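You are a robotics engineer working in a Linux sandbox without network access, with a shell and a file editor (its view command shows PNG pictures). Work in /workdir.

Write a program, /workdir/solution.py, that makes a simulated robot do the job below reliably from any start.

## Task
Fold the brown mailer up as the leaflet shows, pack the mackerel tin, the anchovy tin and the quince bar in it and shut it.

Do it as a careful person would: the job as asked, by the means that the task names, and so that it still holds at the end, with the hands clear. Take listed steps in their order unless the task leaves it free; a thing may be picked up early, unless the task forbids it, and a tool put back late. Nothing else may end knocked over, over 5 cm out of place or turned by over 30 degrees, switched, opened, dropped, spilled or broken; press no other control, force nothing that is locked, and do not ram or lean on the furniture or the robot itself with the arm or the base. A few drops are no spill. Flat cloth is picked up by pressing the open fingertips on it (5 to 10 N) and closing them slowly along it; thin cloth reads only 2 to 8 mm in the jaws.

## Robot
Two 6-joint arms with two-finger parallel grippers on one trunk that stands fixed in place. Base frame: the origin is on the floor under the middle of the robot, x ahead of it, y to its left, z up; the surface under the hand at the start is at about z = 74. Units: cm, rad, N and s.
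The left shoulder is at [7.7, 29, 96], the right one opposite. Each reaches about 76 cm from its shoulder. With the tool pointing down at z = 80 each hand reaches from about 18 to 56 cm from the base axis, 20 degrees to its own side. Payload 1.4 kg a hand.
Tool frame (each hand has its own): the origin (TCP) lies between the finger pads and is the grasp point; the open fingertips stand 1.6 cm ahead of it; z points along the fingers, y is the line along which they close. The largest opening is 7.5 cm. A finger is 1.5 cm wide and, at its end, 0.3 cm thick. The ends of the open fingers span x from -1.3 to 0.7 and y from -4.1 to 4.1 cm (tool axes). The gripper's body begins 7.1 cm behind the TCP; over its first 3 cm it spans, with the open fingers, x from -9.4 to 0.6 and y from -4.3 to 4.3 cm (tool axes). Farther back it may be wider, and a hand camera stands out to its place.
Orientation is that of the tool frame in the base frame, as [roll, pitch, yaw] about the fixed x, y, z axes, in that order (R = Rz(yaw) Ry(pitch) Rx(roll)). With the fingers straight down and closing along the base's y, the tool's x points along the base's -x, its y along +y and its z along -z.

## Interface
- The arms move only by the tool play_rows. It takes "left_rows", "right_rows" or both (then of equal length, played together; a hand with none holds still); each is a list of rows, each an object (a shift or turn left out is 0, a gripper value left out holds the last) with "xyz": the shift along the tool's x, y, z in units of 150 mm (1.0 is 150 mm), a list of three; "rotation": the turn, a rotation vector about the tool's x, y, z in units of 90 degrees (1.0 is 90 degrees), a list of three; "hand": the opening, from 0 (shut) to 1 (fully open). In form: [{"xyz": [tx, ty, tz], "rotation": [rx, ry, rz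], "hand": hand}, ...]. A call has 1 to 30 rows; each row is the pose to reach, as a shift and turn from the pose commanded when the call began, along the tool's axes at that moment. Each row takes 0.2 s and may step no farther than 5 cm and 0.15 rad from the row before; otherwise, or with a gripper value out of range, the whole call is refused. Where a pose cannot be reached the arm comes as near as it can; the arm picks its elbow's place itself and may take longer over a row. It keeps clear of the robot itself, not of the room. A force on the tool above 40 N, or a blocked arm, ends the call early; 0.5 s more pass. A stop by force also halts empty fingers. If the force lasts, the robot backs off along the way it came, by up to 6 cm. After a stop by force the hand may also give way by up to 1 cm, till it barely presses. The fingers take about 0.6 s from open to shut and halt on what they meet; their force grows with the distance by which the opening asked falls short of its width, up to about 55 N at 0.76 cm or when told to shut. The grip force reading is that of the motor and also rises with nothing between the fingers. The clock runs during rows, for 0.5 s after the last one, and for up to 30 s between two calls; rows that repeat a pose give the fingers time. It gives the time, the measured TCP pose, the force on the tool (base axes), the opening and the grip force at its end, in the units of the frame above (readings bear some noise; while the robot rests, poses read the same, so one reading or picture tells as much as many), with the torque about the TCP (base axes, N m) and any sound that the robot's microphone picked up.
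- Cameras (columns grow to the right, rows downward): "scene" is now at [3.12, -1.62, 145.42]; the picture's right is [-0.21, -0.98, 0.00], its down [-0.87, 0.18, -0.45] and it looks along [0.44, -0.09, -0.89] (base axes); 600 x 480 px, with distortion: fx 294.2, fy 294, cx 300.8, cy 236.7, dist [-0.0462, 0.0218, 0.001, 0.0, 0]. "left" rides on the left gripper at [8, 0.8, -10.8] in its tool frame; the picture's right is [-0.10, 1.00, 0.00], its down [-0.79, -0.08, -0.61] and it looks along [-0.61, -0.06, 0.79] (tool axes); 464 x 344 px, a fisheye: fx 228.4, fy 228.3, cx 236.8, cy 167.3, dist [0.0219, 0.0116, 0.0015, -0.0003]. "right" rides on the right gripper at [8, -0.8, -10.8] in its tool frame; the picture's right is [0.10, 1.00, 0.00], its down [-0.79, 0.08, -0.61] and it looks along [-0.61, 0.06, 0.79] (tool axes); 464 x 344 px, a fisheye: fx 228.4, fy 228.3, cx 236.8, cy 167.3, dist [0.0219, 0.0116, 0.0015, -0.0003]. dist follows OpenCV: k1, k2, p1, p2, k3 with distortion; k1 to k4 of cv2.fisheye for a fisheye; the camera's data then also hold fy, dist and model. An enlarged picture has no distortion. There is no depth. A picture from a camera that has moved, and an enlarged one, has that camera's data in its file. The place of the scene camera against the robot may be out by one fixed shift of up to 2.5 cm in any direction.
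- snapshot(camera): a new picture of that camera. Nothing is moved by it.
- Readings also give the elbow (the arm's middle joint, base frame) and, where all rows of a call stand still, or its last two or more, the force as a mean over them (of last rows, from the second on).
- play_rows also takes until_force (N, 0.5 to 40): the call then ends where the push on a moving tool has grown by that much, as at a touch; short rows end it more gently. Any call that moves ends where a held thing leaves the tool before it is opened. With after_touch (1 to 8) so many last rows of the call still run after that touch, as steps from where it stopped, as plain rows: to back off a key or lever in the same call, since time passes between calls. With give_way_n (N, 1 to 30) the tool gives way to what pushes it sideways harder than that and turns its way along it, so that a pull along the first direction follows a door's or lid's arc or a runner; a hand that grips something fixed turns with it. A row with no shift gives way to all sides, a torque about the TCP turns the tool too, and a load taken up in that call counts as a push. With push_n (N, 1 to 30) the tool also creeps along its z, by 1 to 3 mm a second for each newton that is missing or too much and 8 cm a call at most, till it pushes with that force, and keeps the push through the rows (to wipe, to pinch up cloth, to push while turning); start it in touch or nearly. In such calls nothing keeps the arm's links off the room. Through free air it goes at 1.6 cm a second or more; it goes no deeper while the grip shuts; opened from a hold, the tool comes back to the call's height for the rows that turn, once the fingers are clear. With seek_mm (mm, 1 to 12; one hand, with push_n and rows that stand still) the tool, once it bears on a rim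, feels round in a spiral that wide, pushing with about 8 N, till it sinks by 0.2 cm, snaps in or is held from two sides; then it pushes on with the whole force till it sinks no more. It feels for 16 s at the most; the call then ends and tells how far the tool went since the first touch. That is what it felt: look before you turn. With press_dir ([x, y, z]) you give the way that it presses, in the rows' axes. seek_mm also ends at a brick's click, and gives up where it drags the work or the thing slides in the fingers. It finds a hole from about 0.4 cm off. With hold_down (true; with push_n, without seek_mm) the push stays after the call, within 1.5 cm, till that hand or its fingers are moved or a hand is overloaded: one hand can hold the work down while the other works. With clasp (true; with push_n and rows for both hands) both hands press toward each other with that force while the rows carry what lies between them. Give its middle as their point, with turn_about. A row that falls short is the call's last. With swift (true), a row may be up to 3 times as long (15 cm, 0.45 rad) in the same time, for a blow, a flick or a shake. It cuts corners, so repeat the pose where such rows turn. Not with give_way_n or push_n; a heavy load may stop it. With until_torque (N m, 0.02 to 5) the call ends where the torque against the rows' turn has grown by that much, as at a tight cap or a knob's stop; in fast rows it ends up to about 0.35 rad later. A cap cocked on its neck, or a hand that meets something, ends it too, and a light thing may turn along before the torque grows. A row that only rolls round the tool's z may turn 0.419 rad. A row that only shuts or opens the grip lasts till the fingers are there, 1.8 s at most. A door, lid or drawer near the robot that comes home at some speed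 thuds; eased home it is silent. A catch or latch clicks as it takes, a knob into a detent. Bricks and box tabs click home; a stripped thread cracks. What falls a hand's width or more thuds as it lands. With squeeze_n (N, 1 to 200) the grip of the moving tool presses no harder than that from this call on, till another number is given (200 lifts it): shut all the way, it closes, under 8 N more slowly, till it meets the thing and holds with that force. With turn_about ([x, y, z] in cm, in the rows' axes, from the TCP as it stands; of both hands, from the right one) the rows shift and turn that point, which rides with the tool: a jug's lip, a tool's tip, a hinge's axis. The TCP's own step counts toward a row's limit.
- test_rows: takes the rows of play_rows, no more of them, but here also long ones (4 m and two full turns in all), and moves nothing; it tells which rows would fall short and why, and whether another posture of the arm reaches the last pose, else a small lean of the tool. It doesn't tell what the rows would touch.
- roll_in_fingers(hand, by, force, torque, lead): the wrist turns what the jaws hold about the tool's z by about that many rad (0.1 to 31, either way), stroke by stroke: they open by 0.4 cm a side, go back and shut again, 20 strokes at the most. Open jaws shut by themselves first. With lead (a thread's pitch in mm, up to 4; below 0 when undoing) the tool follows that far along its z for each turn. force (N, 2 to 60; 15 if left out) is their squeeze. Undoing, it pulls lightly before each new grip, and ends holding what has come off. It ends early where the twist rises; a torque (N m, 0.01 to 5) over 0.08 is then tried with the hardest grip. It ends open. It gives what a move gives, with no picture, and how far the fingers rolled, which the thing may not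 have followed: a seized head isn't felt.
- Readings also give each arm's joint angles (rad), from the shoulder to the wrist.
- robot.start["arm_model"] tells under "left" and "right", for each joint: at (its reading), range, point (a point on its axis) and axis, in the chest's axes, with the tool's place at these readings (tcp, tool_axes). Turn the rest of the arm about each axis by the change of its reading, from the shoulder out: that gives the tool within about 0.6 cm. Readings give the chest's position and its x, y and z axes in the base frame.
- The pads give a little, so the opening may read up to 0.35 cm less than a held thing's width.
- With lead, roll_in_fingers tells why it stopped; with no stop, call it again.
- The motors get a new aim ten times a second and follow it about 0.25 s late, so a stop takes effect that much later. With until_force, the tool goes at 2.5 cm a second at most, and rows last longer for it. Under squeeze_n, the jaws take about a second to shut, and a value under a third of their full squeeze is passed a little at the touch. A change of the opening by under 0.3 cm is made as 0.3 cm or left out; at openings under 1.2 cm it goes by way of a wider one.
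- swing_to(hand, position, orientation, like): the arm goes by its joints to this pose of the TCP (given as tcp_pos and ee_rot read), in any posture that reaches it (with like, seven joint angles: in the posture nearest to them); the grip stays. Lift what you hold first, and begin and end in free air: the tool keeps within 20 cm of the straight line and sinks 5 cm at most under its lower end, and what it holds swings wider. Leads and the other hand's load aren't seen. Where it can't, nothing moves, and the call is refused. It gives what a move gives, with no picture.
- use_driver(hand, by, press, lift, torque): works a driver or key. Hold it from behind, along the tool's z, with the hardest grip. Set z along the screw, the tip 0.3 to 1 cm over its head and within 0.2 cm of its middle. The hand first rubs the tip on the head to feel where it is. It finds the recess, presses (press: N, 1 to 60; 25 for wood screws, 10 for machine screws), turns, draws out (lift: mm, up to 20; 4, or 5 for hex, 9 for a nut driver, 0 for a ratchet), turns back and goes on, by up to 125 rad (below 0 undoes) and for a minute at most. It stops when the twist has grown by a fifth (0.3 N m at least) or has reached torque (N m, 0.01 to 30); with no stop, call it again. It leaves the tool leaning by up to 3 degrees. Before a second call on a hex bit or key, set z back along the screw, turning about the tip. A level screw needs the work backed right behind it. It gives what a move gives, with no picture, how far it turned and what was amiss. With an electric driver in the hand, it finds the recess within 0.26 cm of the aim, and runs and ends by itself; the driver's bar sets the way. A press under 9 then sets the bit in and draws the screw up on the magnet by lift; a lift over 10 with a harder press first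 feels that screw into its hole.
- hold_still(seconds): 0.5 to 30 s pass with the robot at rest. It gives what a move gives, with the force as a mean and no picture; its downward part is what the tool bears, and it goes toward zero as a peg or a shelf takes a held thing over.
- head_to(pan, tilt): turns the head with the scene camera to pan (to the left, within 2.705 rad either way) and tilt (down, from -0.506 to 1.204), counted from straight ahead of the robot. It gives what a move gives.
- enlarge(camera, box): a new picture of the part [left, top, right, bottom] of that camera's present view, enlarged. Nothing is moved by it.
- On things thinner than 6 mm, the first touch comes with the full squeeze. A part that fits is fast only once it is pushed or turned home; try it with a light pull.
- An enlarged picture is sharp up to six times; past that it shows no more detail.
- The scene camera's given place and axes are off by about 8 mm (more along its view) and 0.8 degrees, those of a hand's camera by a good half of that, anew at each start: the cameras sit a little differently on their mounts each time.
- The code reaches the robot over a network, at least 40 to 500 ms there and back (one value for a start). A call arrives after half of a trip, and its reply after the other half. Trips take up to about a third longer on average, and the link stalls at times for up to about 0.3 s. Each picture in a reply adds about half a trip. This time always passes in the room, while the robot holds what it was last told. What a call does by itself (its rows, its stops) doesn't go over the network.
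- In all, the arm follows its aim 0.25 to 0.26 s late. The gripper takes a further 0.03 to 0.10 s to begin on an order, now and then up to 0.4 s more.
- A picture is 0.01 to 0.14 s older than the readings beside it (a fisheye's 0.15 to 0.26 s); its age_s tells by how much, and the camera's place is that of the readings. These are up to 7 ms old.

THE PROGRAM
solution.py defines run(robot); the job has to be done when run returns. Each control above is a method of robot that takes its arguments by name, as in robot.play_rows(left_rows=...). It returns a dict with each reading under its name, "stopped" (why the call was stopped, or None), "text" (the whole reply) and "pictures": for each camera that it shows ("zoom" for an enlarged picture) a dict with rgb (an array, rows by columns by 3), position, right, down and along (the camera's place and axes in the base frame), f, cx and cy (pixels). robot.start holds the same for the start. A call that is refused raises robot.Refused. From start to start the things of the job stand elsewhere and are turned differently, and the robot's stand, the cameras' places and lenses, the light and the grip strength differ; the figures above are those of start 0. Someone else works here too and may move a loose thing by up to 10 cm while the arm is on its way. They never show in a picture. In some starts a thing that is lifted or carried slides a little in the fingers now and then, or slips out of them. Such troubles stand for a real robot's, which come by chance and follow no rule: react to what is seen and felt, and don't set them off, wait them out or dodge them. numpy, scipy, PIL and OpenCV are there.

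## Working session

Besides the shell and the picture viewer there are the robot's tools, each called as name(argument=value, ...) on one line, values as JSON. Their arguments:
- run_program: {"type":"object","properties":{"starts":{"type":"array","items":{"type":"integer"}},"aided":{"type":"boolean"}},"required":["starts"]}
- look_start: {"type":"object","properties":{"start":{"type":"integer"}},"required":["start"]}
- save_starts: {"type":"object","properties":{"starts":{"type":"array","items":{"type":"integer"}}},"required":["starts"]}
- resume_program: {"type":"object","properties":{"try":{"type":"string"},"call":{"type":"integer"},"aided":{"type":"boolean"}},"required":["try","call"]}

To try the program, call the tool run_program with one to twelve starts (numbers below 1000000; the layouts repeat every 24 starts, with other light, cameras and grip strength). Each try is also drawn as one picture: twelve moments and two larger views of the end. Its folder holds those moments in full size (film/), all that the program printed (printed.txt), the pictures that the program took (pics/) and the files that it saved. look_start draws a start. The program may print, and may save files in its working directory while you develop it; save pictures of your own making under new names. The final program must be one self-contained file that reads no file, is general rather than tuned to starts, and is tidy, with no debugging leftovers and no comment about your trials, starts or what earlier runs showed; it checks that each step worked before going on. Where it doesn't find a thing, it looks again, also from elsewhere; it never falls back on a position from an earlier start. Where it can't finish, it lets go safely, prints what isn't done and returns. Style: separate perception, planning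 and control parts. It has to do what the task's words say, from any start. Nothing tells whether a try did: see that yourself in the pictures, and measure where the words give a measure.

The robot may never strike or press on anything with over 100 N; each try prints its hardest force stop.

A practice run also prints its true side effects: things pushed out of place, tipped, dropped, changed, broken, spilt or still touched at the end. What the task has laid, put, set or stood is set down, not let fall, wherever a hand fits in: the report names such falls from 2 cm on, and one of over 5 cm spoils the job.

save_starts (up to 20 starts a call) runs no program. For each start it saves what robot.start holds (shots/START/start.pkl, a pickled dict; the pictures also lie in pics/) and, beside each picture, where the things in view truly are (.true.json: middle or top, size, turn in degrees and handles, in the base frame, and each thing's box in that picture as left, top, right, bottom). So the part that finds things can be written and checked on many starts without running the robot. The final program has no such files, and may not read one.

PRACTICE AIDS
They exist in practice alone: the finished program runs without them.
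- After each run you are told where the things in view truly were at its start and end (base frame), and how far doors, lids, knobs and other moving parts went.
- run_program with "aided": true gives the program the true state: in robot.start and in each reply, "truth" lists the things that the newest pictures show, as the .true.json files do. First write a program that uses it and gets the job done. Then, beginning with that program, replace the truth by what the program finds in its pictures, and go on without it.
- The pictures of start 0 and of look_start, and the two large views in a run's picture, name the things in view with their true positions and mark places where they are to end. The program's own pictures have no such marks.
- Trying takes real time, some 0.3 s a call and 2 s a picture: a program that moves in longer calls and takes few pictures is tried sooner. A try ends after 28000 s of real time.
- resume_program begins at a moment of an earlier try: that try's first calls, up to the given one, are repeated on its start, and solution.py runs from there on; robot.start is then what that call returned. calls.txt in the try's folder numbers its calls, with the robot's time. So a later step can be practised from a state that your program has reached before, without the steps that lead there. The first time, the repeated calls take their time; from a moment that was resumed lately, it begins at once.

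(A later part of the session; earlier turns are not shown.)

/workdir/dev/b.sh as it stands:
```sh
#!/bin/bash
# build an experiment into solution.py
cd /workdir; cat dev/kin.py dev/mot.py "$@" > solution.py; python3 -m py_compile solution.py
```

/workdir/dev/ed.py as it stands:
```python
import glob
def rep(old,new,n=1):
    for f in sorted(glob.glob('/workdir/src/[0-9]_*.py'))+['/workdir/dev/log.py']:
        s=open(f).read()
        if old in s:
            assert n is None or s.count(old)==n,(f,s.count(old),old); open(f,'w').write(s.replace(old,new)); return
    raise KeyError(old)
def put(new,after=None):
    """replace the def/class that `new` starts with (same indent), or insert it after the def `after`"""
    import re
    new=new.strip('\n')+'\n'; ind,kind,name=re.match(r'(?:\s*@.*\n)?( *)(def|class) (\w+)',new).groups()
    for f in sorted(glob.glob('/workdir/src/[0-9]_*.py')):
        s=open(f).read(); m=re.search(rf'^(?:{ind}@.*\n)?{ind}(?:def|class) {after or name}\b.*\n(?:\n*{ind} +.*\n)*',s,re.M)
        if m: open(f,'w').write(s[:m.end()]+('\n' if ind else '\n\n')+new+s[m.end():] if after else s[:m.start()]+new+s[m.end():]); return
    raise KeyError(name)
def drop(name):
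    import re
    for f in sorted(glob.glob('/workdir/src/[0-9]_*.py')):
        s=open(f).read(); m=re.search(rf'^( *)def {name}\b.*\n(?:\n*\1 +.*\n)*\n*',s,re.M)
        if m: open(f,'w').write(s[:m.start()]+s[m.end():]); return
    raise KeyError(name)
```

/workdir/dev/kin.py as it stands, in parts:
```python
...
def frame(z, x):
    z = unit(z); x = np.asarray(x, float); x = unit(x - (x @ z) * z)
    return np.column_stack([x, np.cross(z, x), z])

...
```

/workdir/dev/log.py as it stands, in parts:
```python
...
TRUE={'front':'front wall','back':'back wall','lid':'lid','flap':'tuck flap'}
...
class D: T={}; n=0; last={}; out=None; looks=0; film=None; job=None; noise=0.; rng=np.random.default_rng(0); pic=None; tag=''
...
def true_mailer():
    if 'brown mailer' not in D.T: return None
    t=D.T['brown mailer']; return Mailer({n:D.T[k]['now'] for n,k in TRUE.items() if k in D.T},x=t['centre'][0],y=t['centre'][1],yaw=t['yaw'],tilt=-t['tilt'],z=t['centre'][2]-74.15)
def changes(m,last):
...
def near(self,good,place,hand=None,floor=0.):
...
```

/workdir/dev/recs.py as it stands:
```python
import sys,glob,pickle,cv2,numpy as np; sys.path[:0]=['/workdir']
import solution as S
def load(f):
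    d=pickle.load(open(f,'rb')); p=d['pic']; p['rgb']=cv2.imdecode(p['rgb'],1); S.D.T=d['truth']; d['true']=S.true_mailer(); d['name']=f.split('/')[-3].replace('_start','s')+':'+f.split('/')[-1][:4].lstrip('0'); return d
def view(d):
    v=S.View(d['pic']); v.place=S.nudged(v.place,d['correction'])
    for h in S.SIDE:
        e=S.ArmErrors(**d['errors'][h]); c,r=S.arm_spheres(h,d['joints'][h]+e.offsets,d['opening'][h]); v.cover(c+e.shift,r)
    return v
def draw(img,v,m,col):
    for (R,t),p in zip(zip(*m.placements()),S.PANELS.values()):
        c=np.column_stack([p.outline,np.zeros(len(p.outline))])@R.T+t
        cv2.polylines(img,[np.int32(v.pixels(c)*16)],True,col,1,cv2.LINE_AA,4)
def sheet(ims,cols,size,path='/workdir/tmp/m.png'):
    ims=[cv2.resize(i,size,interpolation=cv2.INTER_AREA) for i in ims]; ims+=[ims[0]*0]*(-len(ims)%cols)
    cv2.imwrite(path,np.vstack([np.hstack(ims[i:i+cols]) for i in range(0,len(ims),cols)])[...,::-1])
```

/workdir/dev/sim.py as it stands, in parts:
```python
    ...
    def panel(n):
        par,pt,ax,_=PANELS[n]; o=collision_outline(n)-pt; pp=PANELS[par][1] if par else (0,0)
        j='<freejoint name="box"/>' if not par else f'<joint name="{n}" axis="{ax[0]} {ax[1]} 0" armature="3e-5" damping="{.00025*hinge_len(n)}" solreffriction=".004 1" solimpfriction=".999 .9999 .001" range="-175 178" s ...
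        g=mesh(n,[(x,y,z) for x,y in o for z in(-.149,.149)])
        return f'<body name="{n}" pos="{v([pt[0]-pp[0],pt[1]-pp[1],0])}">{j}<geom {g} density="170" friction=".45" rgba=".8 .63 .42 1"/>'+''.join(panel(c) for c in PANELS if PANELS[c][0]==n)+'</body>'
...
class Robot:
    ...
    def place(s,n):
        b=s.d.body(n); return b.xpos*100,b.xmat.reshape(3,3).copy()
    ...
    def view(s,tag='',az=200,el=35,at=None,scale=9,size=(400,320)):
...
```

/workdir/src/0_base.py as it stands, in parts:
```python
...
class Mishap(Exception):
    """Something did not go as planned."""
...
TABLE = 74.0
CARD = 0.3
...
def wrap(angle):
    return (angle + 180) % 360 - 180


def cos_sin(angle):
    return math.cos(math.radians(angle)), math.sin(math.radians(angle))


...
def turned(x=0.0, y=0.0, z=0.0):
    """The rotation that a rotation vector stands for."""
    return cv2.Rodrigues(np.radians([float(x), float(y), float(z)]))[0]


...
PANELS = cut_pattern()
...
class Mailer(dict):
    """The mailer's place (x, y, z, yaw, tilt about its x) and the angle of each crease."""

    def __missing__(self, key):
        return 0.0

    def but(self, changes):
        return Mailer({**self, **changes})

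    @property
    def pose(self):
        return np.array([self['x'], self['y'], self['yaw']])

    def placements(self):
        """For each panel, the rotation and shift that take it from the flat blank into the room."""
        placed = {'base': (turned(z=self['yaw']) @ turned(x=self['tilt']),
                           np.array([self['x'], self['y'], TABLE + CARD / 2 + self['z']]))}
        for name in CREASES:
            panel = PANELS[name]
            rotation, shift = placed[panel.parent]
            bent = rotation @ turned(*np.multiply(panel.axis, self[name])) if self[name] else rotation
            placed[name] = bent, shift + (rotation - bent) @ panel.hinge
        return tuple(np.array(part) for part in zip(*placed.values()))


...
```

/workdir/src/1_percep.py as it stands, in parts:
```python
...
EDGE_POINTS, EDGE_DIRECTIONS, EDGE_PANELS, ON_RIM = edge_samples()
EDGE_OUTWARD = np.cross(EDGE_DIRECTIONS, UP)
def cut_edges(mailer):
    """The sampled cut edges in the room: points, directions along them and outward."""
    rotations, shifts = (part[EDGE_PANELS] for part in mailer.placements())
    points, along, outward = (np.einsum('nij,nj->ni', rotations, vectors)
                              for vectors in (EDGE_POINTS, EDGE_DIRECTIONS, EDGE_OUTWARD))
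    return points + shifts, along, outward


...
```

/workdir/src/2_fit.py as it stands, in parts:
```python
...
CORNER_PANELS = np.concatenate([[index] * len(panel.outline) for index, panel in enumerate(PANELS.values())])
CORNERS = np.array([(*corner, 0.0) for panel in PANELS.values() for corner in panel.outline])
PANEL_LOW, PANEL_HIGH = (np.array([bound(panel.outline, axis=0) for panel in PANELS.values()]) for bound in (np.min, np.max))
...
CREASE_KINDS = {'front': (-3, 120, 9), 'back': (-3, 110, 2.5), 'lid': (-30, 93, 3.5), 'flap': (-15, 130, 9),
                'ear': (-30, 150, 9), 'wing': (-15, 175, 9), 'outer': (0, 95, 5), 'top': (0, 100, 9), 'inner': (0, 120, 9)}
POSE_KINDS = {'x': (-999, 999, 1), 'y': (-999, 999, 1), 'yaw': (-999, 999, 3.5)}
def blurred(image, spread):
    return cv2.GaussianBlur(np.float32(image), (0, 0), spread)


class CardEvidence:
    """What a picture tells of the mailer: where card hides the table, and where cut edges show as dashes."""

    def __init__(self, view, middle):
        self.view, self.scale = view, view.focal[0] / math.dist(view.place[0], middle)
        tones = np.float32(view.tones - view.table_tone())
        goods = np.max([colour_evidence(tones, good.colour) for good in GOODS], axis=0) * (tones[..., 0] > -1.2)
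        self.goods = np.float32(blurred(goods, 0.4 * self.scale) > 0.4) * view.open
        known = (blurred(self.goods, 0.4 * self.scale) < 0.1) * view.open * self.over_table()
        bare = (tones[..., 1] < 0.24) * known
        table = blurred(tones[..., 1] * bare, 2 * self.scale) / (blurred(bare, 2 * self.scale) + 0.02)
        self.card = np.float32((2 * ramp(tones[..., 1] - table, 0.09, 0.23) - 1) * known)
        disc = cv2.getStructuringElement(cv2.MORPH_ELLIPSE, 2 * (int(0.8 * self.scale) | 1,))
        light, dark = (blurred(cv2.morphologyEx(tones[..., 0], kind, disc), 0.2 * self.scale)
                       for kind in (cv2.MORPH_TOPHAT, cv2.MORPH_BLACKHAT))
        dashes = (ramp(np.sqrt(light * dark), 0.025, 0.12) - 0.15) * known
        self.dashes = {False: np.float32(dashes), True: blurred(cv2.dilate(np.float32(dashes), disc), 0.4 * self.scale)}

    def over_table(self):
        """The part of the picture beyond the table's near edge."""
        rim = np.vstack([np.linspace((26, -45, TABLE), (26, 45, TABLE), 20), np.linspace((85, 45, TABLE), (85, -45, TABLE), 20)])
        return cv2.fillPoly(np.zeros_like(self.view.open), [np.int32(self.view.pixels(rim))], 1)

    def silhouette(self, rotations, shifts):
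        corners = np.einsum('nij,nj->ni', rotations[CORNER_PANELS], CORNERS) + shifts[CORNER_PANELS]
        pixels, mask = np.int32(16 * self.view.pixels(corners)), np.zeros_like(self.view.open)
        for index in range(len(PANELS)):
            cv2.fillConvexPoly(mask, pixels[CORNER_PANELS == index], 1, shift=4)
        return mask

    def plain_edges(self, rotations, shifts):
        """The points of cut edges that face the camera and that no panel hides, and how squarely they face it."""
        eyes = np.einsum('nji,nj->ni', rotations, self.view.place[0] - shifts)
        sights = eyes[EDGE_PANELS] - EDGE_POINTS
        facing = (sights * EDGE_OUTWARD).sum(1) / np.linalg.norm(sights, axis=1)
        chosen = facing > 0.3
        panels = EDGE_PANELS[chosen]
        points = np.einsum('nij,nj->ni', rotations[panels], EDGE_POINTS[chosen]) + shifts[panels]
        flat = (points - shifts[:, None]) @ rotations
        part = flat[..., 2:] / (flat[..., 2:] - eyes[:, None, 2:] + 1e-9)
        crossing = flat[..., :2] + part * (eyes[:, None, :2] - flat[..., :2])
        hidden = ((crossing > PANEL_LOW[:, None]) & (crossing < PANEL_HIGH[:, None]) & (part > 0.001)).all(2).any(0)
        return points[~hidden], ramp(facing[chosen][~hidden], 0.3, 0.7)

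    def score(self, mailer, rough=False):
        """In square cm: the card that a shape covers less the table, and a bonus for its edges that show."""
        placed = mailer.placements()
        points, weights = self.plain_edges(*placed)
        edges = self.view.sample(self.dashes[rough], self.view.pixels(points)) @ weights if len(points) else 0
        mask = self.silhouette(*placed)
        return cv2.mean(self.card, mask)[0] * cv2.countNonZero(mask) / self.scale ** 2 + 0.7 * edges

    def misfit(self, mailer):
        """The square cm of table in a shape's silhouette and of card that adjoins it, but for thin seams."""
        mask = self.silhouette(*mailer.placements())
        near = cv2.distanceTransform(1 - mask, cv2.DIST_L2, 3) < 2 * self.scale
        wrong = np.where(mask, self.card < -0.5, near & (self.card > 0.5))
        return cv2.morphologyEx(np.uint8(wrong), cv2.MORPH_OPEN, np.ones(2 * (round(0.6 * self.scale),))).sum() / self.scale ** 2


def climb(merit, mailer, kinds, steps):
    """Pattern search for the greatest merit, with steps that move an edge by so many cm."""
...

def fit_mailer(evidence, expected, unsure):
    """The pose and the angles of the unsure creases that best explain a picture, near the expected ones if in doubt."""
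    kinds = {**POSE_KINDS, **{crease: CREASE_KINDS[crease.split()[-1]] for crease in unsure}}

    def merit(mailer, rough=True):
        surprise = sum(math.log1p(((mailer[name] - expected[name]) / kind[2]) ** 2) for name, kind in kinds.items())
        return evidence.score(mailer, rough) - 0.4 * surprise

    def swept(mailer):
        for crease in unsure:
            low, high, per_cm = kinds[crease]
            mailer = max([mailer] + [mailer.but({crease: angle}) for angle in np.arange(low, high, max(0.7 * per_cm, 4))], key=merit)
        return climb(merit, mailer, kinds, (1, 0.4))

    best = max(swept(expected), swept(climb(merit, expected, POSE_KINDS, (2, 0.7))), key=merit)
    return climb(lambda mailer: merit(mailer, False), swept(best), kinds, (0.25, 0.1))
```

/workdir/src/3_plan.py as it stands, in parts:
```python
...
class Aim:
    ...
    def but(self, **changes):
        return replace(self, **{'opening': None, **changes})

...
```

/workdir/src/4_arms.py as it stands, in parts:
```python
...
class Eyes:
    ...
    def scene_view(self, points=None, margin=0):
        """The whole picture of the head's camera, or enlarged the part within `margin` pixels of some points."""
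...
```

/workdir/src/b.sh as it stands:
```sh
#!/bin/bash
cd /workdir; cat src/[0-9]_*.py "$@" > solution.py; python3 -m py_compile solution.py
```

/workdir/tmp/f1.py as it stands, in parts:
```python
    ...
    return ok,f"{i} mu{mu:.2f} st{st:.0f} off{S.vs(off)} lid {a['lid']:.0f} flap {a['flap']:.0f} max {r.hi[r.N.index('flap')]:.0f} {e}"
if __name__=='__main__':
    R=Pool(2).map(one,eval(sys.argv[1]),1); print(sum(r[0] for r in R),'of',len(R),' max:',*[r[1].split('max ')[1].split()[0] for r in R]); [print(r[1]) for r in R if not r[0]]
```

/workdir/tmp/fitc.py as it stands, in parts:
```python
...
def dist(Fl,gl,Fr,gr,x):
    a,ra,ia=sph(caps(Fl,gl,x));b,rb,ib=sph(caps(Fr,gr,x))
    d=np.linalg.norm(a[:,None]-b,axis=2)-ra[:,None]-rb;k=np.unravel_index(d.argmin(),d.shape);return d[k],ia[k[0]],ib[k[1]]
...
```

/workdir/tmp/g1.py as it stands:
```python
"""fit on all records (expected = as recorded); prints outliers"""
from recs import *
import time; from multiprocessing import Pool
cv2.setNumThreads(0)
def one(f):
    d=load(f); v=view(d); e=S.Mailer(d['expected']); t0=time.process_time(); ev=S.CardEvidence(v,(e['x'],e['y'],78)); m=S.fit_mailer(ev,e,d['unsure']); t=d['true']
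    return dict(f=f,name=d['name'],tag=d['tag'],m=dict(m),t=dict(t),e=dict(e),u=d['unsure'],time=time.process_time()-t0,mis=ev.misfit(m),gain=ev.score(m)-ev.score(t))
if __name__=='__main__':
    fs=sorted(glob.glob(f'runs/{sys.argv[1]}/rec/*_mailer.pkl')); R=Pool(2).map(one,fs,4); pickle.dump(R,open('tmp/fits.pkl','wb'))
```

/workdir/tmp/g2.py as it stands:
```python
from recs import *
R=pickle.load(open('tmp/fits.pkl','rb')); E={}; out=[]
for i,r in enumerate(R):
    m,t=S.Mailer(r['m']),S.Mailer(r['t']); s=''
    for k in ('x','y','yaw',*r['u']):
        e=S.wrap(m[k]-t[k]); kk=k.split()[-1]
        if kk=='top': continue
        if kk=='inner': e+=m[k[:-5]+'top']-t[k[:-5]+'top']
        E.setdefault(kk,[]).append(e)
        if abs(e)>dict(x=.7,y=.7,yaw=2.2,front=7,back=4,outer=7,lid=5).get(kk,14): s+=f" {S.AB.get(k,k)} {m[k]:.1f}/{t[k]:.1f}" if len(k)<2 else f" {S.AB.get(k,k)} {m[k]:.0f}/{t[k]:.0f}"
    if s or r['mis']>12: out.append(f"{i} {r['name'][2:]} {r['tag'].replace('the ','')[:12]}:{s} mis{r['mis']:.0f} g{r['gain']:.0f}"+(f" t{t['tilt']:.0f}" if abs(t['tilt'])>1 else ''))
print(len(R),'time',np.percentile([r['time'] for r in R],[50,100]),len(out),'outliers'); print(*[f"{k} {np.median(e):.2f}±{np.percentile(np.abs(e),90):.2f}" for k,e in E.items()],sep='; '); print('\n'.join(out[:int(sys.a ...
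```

```bash
cd /workdir && cat > tmp/e.py <<'E'
from ed import *
put('''
    def silhouette(self, rotations, shifts):
        """A mask that is 2 on the lid and its flap, and 1 on the rest of the mailer."""
        corners = np.einsum('nij,nj->ni', rotations[CORNER_PANELS], CORNERS) + shifts[CORNER_PANELS]
        pixels, mask = np.int32(16 * self.view.pixels(corners)), np.zeros_like(self.view.open)
        for shade, index in sorted((1 + (name in ('lid', 'flap')), index) for index, name in enumerate(PANELS)):
            cv2.fillConvexPoly(mask, pixels[CORNER_PANELS == index], shade, shift=4)
        return mask
''')
put('''
    def plain_edges(self, rotations, shifts):
        """A mask of the cut edges that face the camera and that no panel hides."""
        eyes = np.einsum('nji,nj->ni', rotations, self.view.place[0] - shifts)
        sights = eyes[EDGE_PANELS] - EDGE_POINTS
        facing = (sights * EDGE_OUTWARD).sum(1) > 0.45 * np.linalg.norm(sights, axis=1)
        points, along = (np.einsum('nij,nj->ni', rotations[EDGE_PANELS[facing]], part[facing])
                         for part in (EDGE_POINTS, EDGE_DIRECTIONS))
        points += shifts[EDGE_PANELS[facing]]
        flat = (points - shifts[:, None]) @ rotations
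        part = flat[..., 2:] / (flat[..., 2:] - eyes[:, None, 2:] + 1e-9)
        crossing = flat[..., :2] + part * (eyes[:, None, :2] - flat[..., :2])
        hidden = ((crossing > PANEL_LOW[:, None]) & (crossing < PANEL_HIGH[:, None]) & (part > 0.001)).all(2).any(0)
        strokes = self.view.pixels(np.stack([points - 0.35 * along, points + 0.35 * along], 1)[~hidden])
        return cv2.polylines(np.zeros_like(self.view.open), np.int32(16 * strokes), False, 1, round(0.3 * self.scale), shift=4)
''')
put('''
    def score(self, mailer, rough=False):
        """In square cm: the card and dashes that a shape explains, less the table and goods that it would hide."""
        placed = mailer.placements()
        mask = self.silhouette(*placed)
        terms = (1, self.card, mask), (-1, self.goods, mask >> 1), (2, self.dashes[rough], self.plain_edges(*placed))
        return sum(weight * cv2.mean(image, part)[0] * cv2.countNonZero(part) for weight, image, part in terms) / self.scale ** 2
''')
rep('''        placed = {'base': (turned(z=self['yaw']) @ turned(x=self['tilt']),
                           np.array([self['x'], self['y'], TABLE + CARD / 2 + self['z']]))}''','''        placed = {'base': (turned(z=self['yaw']) @ turned(x=-self['tilt']),
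                           np.array([self['x'], self['y'], TABLE + CARD / 2 + 6.4 * cos_sin(self['tilt'])[1]]))}''')
rep('''"""The mailer's place (x, y, z, yaw, tilt about its x) and the angle of each crease."""''','''"""The mailer's place (x, y, yaw, and the tilt that lifts its front) and the angle of each crease."""''')
rep("""'outer': (0, 95, 5), 'top': (0, 100, 9), 'inner': (0, 120, 9)}""","""'outer': (0, 95, 5), 'top': (0, 100, 9), 'inner': (0, 120, 9),
                'tilt': (0, 15, 4)}""")
rep("tilt=-t['tilt'],","tilt=t['tilt'],")
E
./py tmp/e.py; sed -i "s/e=S.Mailer(d\['expected'\]);/e=S.Mailer(d['expected'],tilt=0); d['unsure']+=('tilt',)*('raise' in d['tag']);/" tmp/g1.py; sed -i 's/if abs(e)>dict/if kk=="inner" and abs(e)>14: s+=f" top {m[k[:-5]+chr(116)+chr(111)+chr(112)]:.0f}\/{t[k[:-5]+chr(116)+chr(111)+chr(112)]:.0f}"\n        if abs(e)>dict/' tmp/g2.py; src/b.sh dev/log.py; export OMP_NUM_THREADS=1; time ./py tmp/g1.py "08[3567]*" && ./py tmp/g2.py 60
```

```text
335 time [0.35 0.78] 56 outliers
x 0.15±0.35; y 0.00±0.68; yaw 0.00±0.55; front 1.50±5.89; back 0.00±6.23; tilt -2.00±8.84; ear 1.43±4.88; outer -0.17±2.88; inner 0.00±3.90; wing 0.00±6.32; lid -0.66±14.90; flap -0.10±23.46
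25 3s23:355 shut lid: rw 150/172 mis0 g19
26 3s23:370 shut lid: Ld 32/64 Tk 33/0 mis3 g37
34 3s4:162 raise front : x 39.1/37.9 y 33.8/38.3 yaw -81/-174 F -3/48 B -3/19 tilt 2/44 mis83 g156 t44
35 3s4:167 raise front : F 48/56 mis12 g27 t11
36 3s4:170 raise front : B 2/10 mis19 g26 t11
37 3s4:173 raise front : B 4/10 mis18 g26 t11
38 3s5:80 lay blank re: y -11.1/-11.9 mis1 g46
39 3s5:99 lay blank re: y -11.1/-11.9 mis1 g46
40 3s5:112 lay blank re: y 7.7/6.9 mis0 g38
41 3s5:125 lay blank re: y 11.1/10.3 mis1 g44
42 3s5:138 lay blank re: y 12.2/11.4 mis1 g46
43 3s5:151 lay blank re: y 12.5/11.7 mis2 g47
44 3s5:164 lay blank re: y 12.6/11.8 mis1 g43
45 3s5:189 raise front : y 37.0/35.9 F 83/70 B 2/15 mis0 g36 t15
46 3s5:196 raise back w: y 35.3/34.4 F 81/71 B 6/14 mis0 g43 t15
47 3s5:203 raise back w: y 29.4/28.4 F 64/56 B 2/15 mis7 g40 t15
48 3s5:210 raise back w: y 27.8/26.8 F 67/58 B 5/15 mis0 g41 t15
49 3s5:217 raise back w: y 26.1/25.0 F 75/61 B -1/14 mis12 g44 t14
75 5s28:157 raise front : F 13/1 B 13/19 mis1 g12 t19
78 5s28:177 raise front : B 10/16 mis0 g11 t5
97 5s29:80 lay blank re: y -11.1/-11.9 mis2 g47
98 5s29:99 lay blank re: y -11.1/-11.9 mis2 g47
102 5s29:151 lay blank re: y 12.3/11.6 mis1 g48
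103 5s29:164 lay blank re: y 12.6/11.8 mis1 g46
104 5s29:183 raise front : y 13.0/12.1 B 9/15 mis0 g54 t12
105 5s29:188 raise front : y 14.3/13.5 B 7/14 mis1 g48 t5
106 5s29:190 raise front : y 8.2/7.4 B 6/14 mis0 g44 t10
107 5s29:191 raise back w: y 8.2/7.4 B 6/14 mis0 g46 t10
108 5s29:201 raise back w: y 9.8/8.7 F 95/82 B 1/15 mis3 g55 t15
109 5s29:205 raise back w: y 9.4/8.6 B 4/15 mis1 g44 t10
110 5s29:216 raise back w: y 5.7/4.8 F 93/85 B 6/15 mis1 g80 t15
111 5s29:220 raise back w: y 5.3/4.5 B 10/15 mis0 g50 t12
112 5s29:230 raise back w: y 6.5/5.5 F 98/84 B 2/15 mis2 g69 t15
113 5s29:234 raise back w: y 6.0/5.2 B 6/14 mis0 g50 t10
114 5s29:240 raise back w: y 7.8/6.9 mis0 g49
161 5s40:278 lock right w: B 78/83 mis0 g49
166 5s40:331 lock right w: x 93.2/26.5 y -1.0/45.8 yaw -94/-1 F 89/44 B 78/64 ro 52/8 top 38/12 ri 70/31 mis0 g0 t52
174 5s47:167 raise front : B 10/15 mis0 g5 t5
175 5s47:168 raise back w: B 9/15 mis0 g6 t5
184 5s47:247 lock right w: top 9/72 ri 4/107 mis0 g23
186 5s47:271 lock left wa: B 88/84 mis0 g55
190 6s50:125 raise front : B 11/16 mis0 g13 t9
217 6s50:353 shut lid: Ld 45/63 Tk -9/7 rw 84/103 mis1 g39
226 6s55:175 raise front : B 10/18 mis0 g24 t9
228 6s55:182 raise front : B 11/15 mis1 g24 t4
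229 6s55:183 raise back w: B 11/15 mis0 g25 t4
243 6s55:311 lock left wa: top 1/80 li 98/99 mis0 g18
255 6s55:429 shut lid: Ld 44/62 Tk -15/4 rw 159/103 mis0 g41
292 6s61:401 shut lid: Ld 43/52 Tk 37/8 mis0 g9
293 6s61:413 shut lid: Ld 48/63 Tk -15/5 rw 88/103 mis0 g31
304 6s66:183 raise front : B 6/13 mis0 g18 t5
305 6s66:184 raise back w: B 6/13 mis0 g18 t5
306 6s66:190 raise back w: F 68/60 mis0 g14
310 6s66:223 fold left ea: lfe 110/90 mis0 g14
328 6s66:386 shut lid: Ld 42/51 Tk 39/7 mis0 g9
329 6s66:398 shut lid: Ld 48/62 Tk -15/4 rw 83/103 mis0 g39
real	0m58.143s
user	1m54.221s
sys	0m0.198s
```

```bash
cd /workdir && cat > tmp/g3.py <<'E'
from recs import *
R=pickle.load(open('tmp/fits.pkl','rb')); ims=[]
for i in sys.argv[1:]:
    r=R[int(i)]; d=load(r['f']); v=view(d); m,t=S.Mailer(r['m']),S.Mailer(r['t']); ev=S.CardEvidence(v,(m['x'],m['y'],78))
    im=d['pic']['rgb'].copy(); e=np.uint8(np.dstack([np.clip(ev.dashes[False]*200+50,0,255)]*3))
    for mm,c in((t,1),(m,0)):
        p=mm.placements(); e[ev.plain_edges(*p)>0,c]=255
        cv2.drawContours(im,cv2.findContours(np.uint8(ev.silhouette(*p)>0),0,1)[0],-1,(0,255,0) if c else (255,0,0),1)
    ys,xs=np.nonzero(ev.silhouette(*t.placements())); cx,cy=(xs.min()+xs.max())/2,(ys.min()+ys.max())/2; w=int(max(np.ptp(xs),1.25*np.ptp(ys))+30)
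    ims+=[cv2.getRectSubPix(x,(w,int(w*.8)),(cx,cy)) for x in(im,e)]
sheet(ims,4,(375,300))
E
./py tmp/g3.py 217 292 243 310 184 161
```

```text
(no output)
```

View /workdir/tmp/m.png

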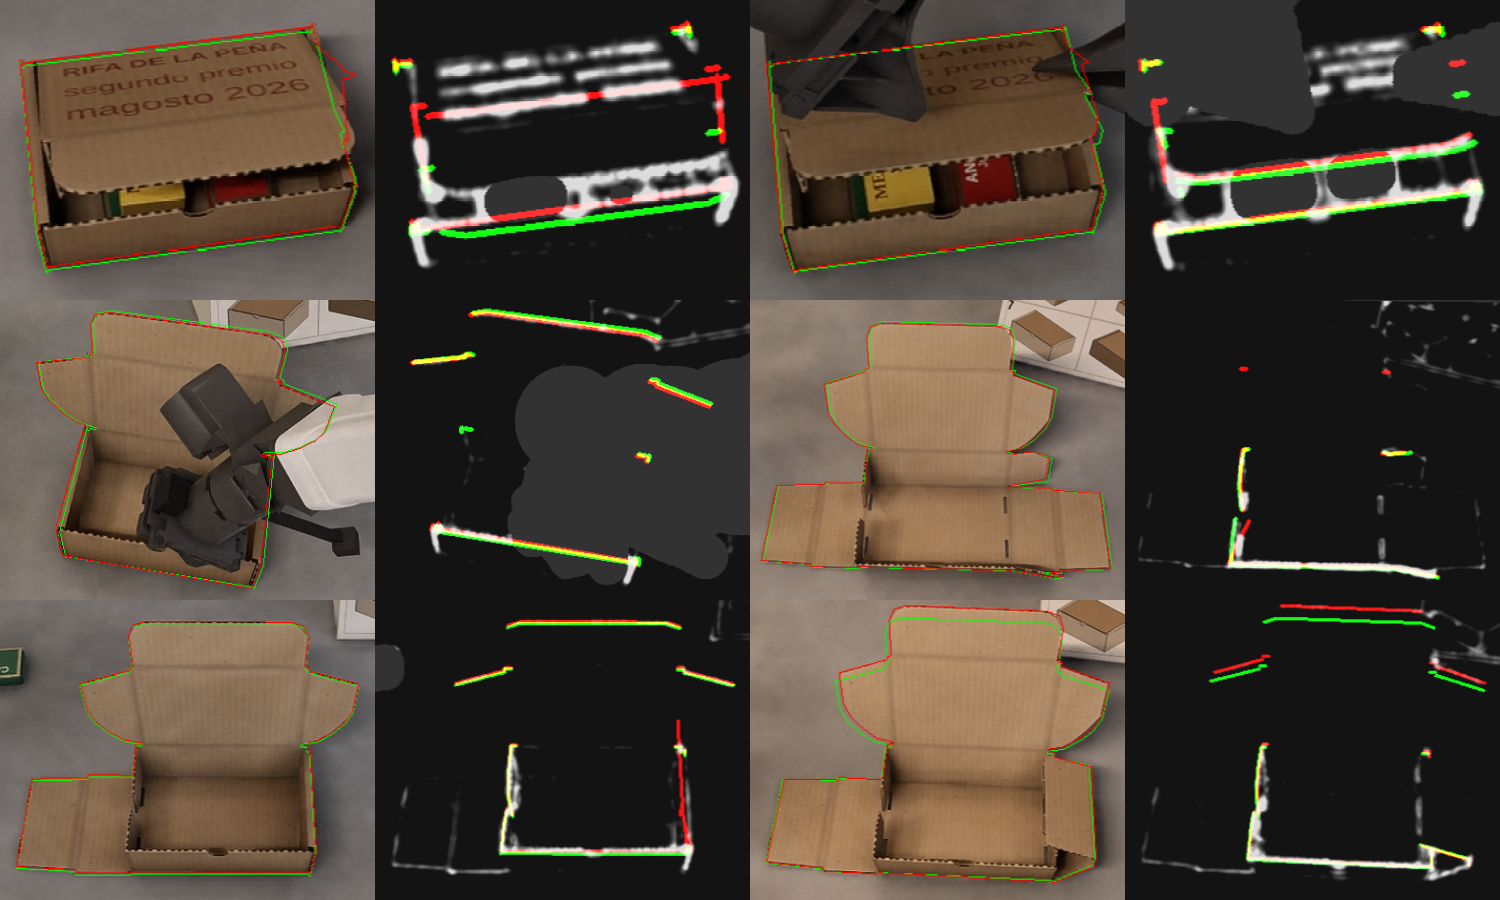

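```bash
cd /workdir
cat > tmp/e.py <<'E'
from ed import *
rep('''            bent = rotation @ turned(*np.multiply(panel.axis, self[name])) if self[name] else rotation
''','''            angle = self[name] + self['tilt'] * (name == 'back')
            bent = rotation @ turned(*np.multiply(panel.axis, angle)) if angle else rotation
''')
rep('''"""The mailer's place (x, y, yaw, and the tilt that lifts its front) and the angle of each crease."""''','''"""The mailer's place (x, y, yaw, and the tilt that lifts its front) and the angle of each crease.
    That of the back wall is counted from the table."""''')
rep('''        known = (blurred(self.goods, 0.4 * self.scale) < 0.1) * view.open * self.over_table()
''','''        known = (blurred(self.goods, 0.25 * self.scale) < 0.2) * view.open * self.over_table()
''')
rep('''        light, dark = (blurred(cv2.morphologyEx(tones[..., 0], kind, disc), 0.2 * self.scale)
''','''        red = tones @ np.float32([1, 1 / 2, -1 / 3])  # in which the lid's print is faint
        light, dark = (blurred(cv2.morphologyEx(red, kind, disc), 0.2 * self.scale)
''')
rep("0.025, 0.12) - 0.15)","0.04, 0.13) - 0.15)")
rep("(2, self.dashes[rough]","(3.5, self.dashes[rough]")
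rep('''    def __init__(self, view, middle):
        self.view, self.scale = view, view.focal[0] / math.dist(view.place[0], middle)''','''    def __init__(self, view, near):
        self.view, self.scale = view, view.focal[0] / math.dist(view.place[0], (near['x'], near['y'], TABLE + 4))''')
put('''
def fit_mailer(evidence, guesses, unsure):
    """The pose and the angles of the unsure creases that best explain a picture, near the first guess if in doubt."""
    kinds = {**POSE_KINDS, **{crease: CREASE_KINDS[crease.split()[-1]] for crease in unsure}}

    def merit(mailer, rough=True):
        surprise = sum(math.log1p(((mailer[name] - guesses[0][name]) / kind[2]) ** 2) for name, kind in kinds.items())
        return evidence.score(mailer, rough) - 0.4 * surprise

    def swept(mailer):
        for crease in unsure:
            low, high, per_cm = kinds[crease]
            mailer = max([mailer] + [mailer.but({crease: angle}) for angle in np.arange(low, high, max(0.7 * per_cm, 4))], key=merit)
        return climb(merit, mailer, kinds, (1, 0.4))

    starts = guesses + [climb(merit, guess, POSE_KINDS, (2, 0.7)) for guess in guesses]
    best = climb(lambda mailer: merit(mailer, False), swept(max(map(swept, starts), key=merit)), kinds, (0.25, 0.1))
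    return best.but({'yaw': wrap(best['yaw'])})
''')
put('''
def likely_placings(evidence, shape, count=3):
    """The poses all over the table in which a shape covers the most card."""
    grid = itertools.product(range(28, 66, 5), range(-35, 46, 5))
    tones = [(evidence.score(shape.but({'x': x, 'y': y}), True), x, y) for x, y in grid]
    _, x, y = max(tones)
    turns = [climb(lambda mailer: evidence.score(mailer, True), shape.but({'x': x, 'y': y, 'yaw': yaw}), POSE_KINDS, (4, 1.5))
             for yaw in range(-180, 180, 30)]
    return sorted(turns, key=evidence.score, reverse=True)[:count]
'''.replace('tones','scores'),after='fit_mailer')
put('''
    def follow_mailer(self, guesses, unsure):
        """Fits the mailer where it is guessed to be or, if it is not there, wherever it lies on the table."""
        evidence = CardEvidence(self.mailer_view(guesses, unsure), guesses[0])
        found = fit_mailer(evidence, guesses, unsure)
        if evidence.misfit(found) > 25:
            wide = CardEvidence(self.scene_view(), found)
            found = fit_mailer(wide, [found] + [one for shape in guesses for one in likely_placings(wide, shape)], unsure)
            evidence = CardEvidence(self.mailer_view([found], unsure), found)
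            found = fit_mailer(evidence, [found], unsure)
        if evidence.misfit(found) > 90:
            raise Mishap('the mailer is not to be seen in any shape that it should have')
        return found
''')
put('''
    def mailer_view(self, guesses, unsure):
        """An enlarged picture that holds the mailer, however the unsure creases stand."""
        shapes = guesses + [guesses[0].but(dict.fromkeys(unsure, 0))]
        return self.scene_view(np.vstack([cut_edges(shape)[0] for shape in shapes]), 20)
''')
rep("return Mailer({n:D.T[k]['now'] for n,k in TRUE.items() if k in D.T}","return Mailer({n:D.T[k]['now']-t['tilt']*(n=='back' and D.T[k]['now']<50) for n,k in TRUE.items() if k in D.T}")
E
./py tmp/e.py; cat > tmp/g1.py <<'E'
"""fit on records; mode: same | next (action failed: expectation of next look) | prev (only the earlier state is known)"""
from recs import *
import time; from multiprocessing import Pool
cv2.setNumThreads(0); mode=sys.argv[2]
def old(e):
    e=S.Mailer(e); return e.but(dict(tilt=-e['tilt'],back=e['back']+e['tilt'])) if e['tilt']<0 and e['back']<50 else e.but(dict(tilt=max(0,e['tilt'])))
def one(f):
    fs=sorted(glob.glob(f[:f.rfind('/')]+'/*_mailer.pkl')); i=fs.index(f)
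    d=load(f); v=view(d); t=d['true']; u=d['unsure']; tag=d['tag']; prev=load(fs[max(i-1,0)])['true']; G=[old(d['expected']),prev]
    if mode=='next': n=load(fs[min(i+1,len(fs)-1)]); G=[old(n['expected']),t.but({k:t[k]+x for k,x in dict(x=1,y=-1,yaw=4).items()})]; u=n['unsure']; tag=n['tag']
    if mode=='prev': G=[prev]
    if 'blank' in tag and mode!='prev': return
    if 'raise' in tag and 'tilt' not in u: u+=('tilt',)
    t0=time.process_time(); ev=S.CardEvidence(v,G[0]); m=S.fit_mailer(ev,G,u)
    if ev.misfit(m)>25: m=S.fit_mailer(ev,[m]+[o for g in G for o in S.likely_placings(ev,g)],u); tag='W '+tag
    return dict(f=f,name=d['name'],tag=tag,m=dict(m),t=dict(t),u=u,time=time.process_time()-t0,mis=ev.misfit(m),gain=ev.score(m)-ev.score(t))
if __name__=='__main__':
    fs=sorted(glob.glob(f'runs/{sys.argv[1]}/rec/*_mailer.pkl')); R=[r for r in Pool(2).map(one,fs,4) if r]
    for run in {r['name'].split(':')[0] for r in R}:
        rs=[r for r in R if r['name'].startswith(run+':')]
        for k in 'xy':
            b=np.median([r['m'][k]-r['t'][k] for r in rs])
            for r in rs: r['t'][k]+=b
    pickle.dump(R,open('tmp/fits.pkl','wb'))
E
sed -i "s/if kk=='top': continue/if kk=='top' or kk=='inner' and min(m[k[:-5]+'outer'],t[k[:-5]+'outer'])>80: continue/; s/front=7,back=4/front=9,back=5,tilt=6/" tmp/g2.py
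src/b.sh dev/log.py; export OMP_NUM_THREADS=1; for m in same next prev; do ./py tmp/g1.py "08[3567]*" $m && ./py tmp/g2.py 70 > tmp/out_$m; cp tmp/fits.pkl tmp/fits_$m.pkl; done; cat tmp/out_same; for m in next prev; do echo == $m; grep -v -F -f <(tail -n +3 tmp/out_same | cut -d' ' -f2) tmp/out_$m; done
```

```text
252 time [0.74 3.56] 22 outliers
x 0.00±0.20; y 0.00±0.10; yaw 0.00±0.55; front 1.30±4.11; back 0.29±1.86; tilt -0.60±4.00; ear 1.65±19.17; outer -0.55±2.45; inner 0.70±3.56; wing 0.00±6.04; lid 0.16±8.57; flap 0.00±48.56
7 3s23:206 fold left ea: lfe 109/90 mis0 g42
22 3s23:370 shut lid: Tk 130/0 mis0 g34
26 3s4:162 W raise fron: x 42.4/38.5 y 41.1/38.3 yaw -178/-174 F 3/48 B 5/-25 tilt 15/44 mis37 g207 t44
27 3s4:167 raise front : mis12 g26 t11
28 3s4:170 raise front : mis15 g29 t11
29 3s4:173 raise front : mis15 g29 t11
36 5s28:157 raise front : F 20/1 mis1 g11 t19
47 5s28:233 fold left ea: lfe 110/89 mis1 g15
78 5s33:250 fold left ea: lfe 108/88 mis0 g33
105 5s40:331 lock right w: x 93.2/26.5 y -1.0/45.8 yaw -94/-1 F 88/44 B 78/64 ro 52/8 top 38/12 ri 70/31 mis0 g0 t52
149 6s50:353 shut lid: Ld 54/63 mis0 g54
158 6s55:196 raise back w: tilt 7/0 mis2 g47
162 6s55:231 fold left ea: lfe 116/90 mis0 g31
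180 6s55:411 shut lid: Ld 46/77 mis1 g24
182 6s55:429 shut lid: Ld 55/62 mis0 g46
214 6s61:395 shut lid: Ld 41/77 rw 150/172 mis5 g10
216 6s61:413 shut lid: Ld 55/63 mis0 g36
227 6s66:223 fold left ea: lfe 111/90 mis0 g20
244 6s66:380 shut lid: Tk 73/-1 mis0 g16
245 6s66:386 shut lid: Ld 43/51 Tk 38/7 mis0 g10
246 6s66:398 shut lid: Ld 55/62 mis0 g41
251 7s50:364 shut lid: Ld 51/91 Tk -15/89 mis0 g44
== next
264 time [0.79 4.02] 20 outliers
x 0.00±0.20; y 0.00±0.10; yaw 0.00±0.55; front 1.30±3.16; back 0.00±2.14; tilt 0.00±2.72; ear -0.33±1.92; outer 0.00±3.20; inner 0.70±4.88; wing -0.15±16.99; lid 0.00±8.81; flap -1.20±8.06
22 3s23:355 shut lid: rw 98/172 mis0 g20
157 6s50:341 shut lid: rw 98/172 mis0 g21
191 6s55:417 shut lid: rw 108/172 mis0 g17
226 6s61:401 shut lid: rw 104/172 mis0 g13
262 7s50:346 shut lid: rw 100/172 mis0 g25
== prev
335 time [0.47 2.55] 30 outliers
x 0.00±0.20; y 0.00±0.10; yaw 0.00±0.53; front 1.35±5.00; back 0.28±2.01; tilt -0.60±3.84; ear 1.58±20.36; outer -0.40±2.45; inner 0.70±4.06; wing 0.00±68.80; lid 0.42±8.23; flap -0.10±19.78
25 3s23:355 shut lid: rw -0/172 mis0 g22
106 5s29:190 raise front : tilt 2/10 mis0 g46 t10
157 5s40:227 fold left ea: lfe 110/90 mis0 g7
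161 5s40:278 lock right w: top 39/38 ri 9/70 mis5 g40
198 6s50:172 fold left ea: lfe 108/91 mis0 g43
215 6s50:335 shut lid: rw 51/172 mis0 g18
307 6s66:197 raise back w: y 7.1/8.4 F 51/67 mis7 g10
333 7s50:346 shut lid: Ld 57/52 Tk -2/17 mis0 g25
```

```bash
cd /workdir && dev/lg 086_start55 146 153 150; echo; dev/lg 086_start55 168 171 150; echo; dev/lg 086_start61 135 139 150; echo; dev/lg 086_start61 168 175 150; for s in 50 55 61 66; do grep -E "fold_back_wall[34]" runs/086_start$s/log.txt | cut -d'|' -f1 | sed 's/ [lr][fb]e=[-0-9]*//g' | tr '\n' ' '; grep -c lock_side0 runs/086_start$s/log.txt;  grep -c press_ridge0 runs/086_start$s/log.txt; done | paste - -
```

```text
146 lift_front_edge1 |r 4.5,10.2,-0.1 d0.5,0.7,-0.4
149 lift_front_edge4 |l 4.4,-12.8,0.0 |r 4.6,10.0,-0.0 d0.6,0.5,-0.3
150 lift_front_edge5 box 39.8,11.6,-177 z0.2 t-2 |l 4.5,-3.2,14.3 d0.5,1.6,-1.1
151 lift_front_edge6 |l 4.2,-6.2,16.9 d0.2,0.0,-0.6 |r 4.5,10.2,-0.1 d0.5,0.7,-0.4
!! Trying to raise the front wall: the left fingers stand 0.0 cm apart, which does not fit the front wall.

168 lift_front_edge5 box 39.9,9.1,-177 z5.1 t-53 F=7 B=53 |l 5.3,-6.9,14.5 d0.3,0.5,-1.0
169 lift_front_edge6 box 39.8,11.5,-177 z1.6 t-14 F=1 B=14 |l 5.2,-6.4,17.1 |r 5.7,10.0,-0.0 d0.7,0.7,-0.3
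170 take_front_edge0 |l 2.6,-10.2,2.5 d0.1,-0.4,-0.5
171 take_front_edge1 box 39.8,11.4,-177 z1.9 t-17 F=16 B=17 |l 2.2,-8.3,4.5 d-0.2,1.2,1.3 w0.68

136 lift_front_edge4 |l 4.4,-12.6,0.0 |r 4.3,10.1,-0.0 d0.3,0.6,-0.3
137 lift_front_edge5 |l 4.3,-3.0,14.4 d0.3,1.8,-1.1
138 lift_front_edge6 |l 4.1,-6.2,16.9 |r 4.3,10.3,-0.1 d0.3,0.8,-0.4

168 slide_box0 box 37.9,7.0,-180 z0.4 t-2 |l 2.0,-6.8,5.0 w0.21
== raise the back wall (call 169, 291s)
171 reach_under_lid0 B=21 |r 1.4,27.3,4.7
172 let_go0 box 37.9,7.1,-180 |l 2.3,-7.0,10.1 d0.2,-0.0,-0.7 w2.3
   stop stopped in row 6 (left hand): the force on the tool passed its limit at 40 N (the readings
175 hold_base2 box 38.2,7.3,-180 F=67 lfe=-10 rfe=-10 |l 1.4,-2.6,0.6 d-0.4,-0.8,0.3
!! Trying to raise the back wall: stopped in row 6 (left hand): the force on the tool passed its limit at 40 N (the readings are from after the stop);
143 fold_back_wall3 B=151  144 fold_back_wall4 B=87  3	0
193 fold_back_wall3 B=150  194 fold_back_wall4 B=86  7	0
198 fold_back_wall3 B=151  199 fold_back_wall4 B=88  3	0
194 fold_back_wall3 B=150  195 fold_back_wall4 B=87  4	0
```

```bash
cd /workdir && dev/lg 086_start55 316 328 150; dev/lg 086_start61 321 331 150; grep -h "lift_front_edge6" runs/08[356]*/log.txt | cut -c1-110 | sed 's/lift_front_edge6//'
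```

```text
   good m left err 0.0,0.5,-6.0
320 grasp0 m:43.5,45.6,1.0,9 |l -43.3,1.6,0.3
!! Trying to pack the mackerel tin: the left fingers stand 0.0 cm apart, which does not fit the mackerel tin.
   good m None None
   good a left err -0.2,0.2,0.0
323 grasp0 a:35.4,43.9,0.9,-61 |l -42.4,-10.2,1.7 d-0.3,0.1,1.4
324 grasp1 |l -42.7,-9.5,1.7 d-0.7,0.8,1.4 w5.82
325 grasp2 |l -43.2,-8.3,1.8 d-1.1,2.0,1.5
!! Trying to pack the anchovy tin: the left fingers stand 0.0 cm apart, which does not fit the anchovy tin.
   good a None None
138  |l 2.8,-6.1,16.9 d0.3,0.2,-0.6 |r 2.8,10.4,-0.1 d0.3,0.9,-0.4 
155  box 40.4,11.6,176 z1.5 t-14 F=1 B=14 |l 4.1,-6.5,16.9 |r 4.4,10.1,0.0 d0.4,0.8,-0.3 
132  |l 2.7,-6.1,16.9 |r 2.8,10.3,-0.0 d0.3,0.7,-0.3 
151  |l 4.2,-6.3,16.8 d0.2,0.0,-0.6 |r 4.1,10.3,-0.0 d0.1,0.8,-0.3 
177  box 39.8,11.7,-177 z1.3 t-12 F=-0 B=12 |l 3.1,-6.4,16.9 d0.2,-0.1,-0.6 |r 2.9,10.0,0.0 d0
132  |l 2.7,-6.3,16.8 d0.2,-0.1,-0.6 |r 2.7,10.3,-0.0 d0.2,0.8,-0.3 
148  F=1 |l 4.1,-8.8,16.9 |r 4.1,8.0,0.0 d0.2,0.9,-0.3 
164  box 39.7,11.5,178 z1.8 t-17 F=1 B=17 |l -2.1,-6.2,16.8 d0.2,-0.0,-0.7 |r -2.0,10.4,-0.0 d
177  box 39.7,11.7,-178 z1.3 t-12 F=-0 B=12 |l 3.0,-6.4,16.8 d0.1,-0.1,-0.6 |r 2.8,10.1,-0.1 d
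197  box 39.2,11.9,177 z1.1 t-10 F=0 B=10 ro=0 rt=-1 |l 3.0,-6.5,17.0 |r 3.1,10.2,0.1 d0.4,0.8
158  |l 2.8,-6.2,16.9 d0.3,0.0,-0.5 |r 2.9,10.3,-0.0 d0.4,0.7,-0.3 
174  box 38.9,10.2,178 z4.8 t-48 F=1 B=47 rt=-13 |l 4.4,-8.4,17.0 |r 4.4,8.1,0.0 d0.3,0.7,-0.3
138  |l 2.5,-6.1,16.9 |r 2.8,10.5,-0.1 d0.3,1.0,-0.4 
154  box 39.6,12.4,178 z1.5 t-14 F=1 B=14 rt=-0 |l 4.4,-6.4,17.1 |r 4.4,10.3,-0.1 d0.4,1.0,-0.
119  box 41.0,11.2,-176 z1.1 t-11 F=1 B=11 |l 4.2,-6.3,16.9 d0.2,-0.0,-0.6 |r 4.2,10.2,0.0 d0.
151  |l 4.2,-6.2,16.9 d0.2,0.0,-0.6 |r 4.5,10.2,-0.1 d0.5,0.7,-0.4 
169  box 39.8,11.5,-177 z1.6 t-14 F=1 B=14 |l 5.2,-6.4,17.1 |r 5.7,10.0,-0.0 d0.7,0.7,-0.3 
138  |l 4.1,-6.2,16.9 |r 4.3,10.3,-0.1 d0.3,0.8,-0.4 
156  box 41.3,11.8,-177 z1.5 t-14 F=1 B=14 |l 5.1,-6.2,16.8 d0.1,0.2,-0.7 |r 5.2,10.1,-0.1 d0.
170  box 40.4,11.3,-178 z1.1 t-10 F=1 B=10 |l 4.3,-6.4,16.9 d0.3,0.0,-0.6 |r 4.4,10.0,-0.0 d0.
```

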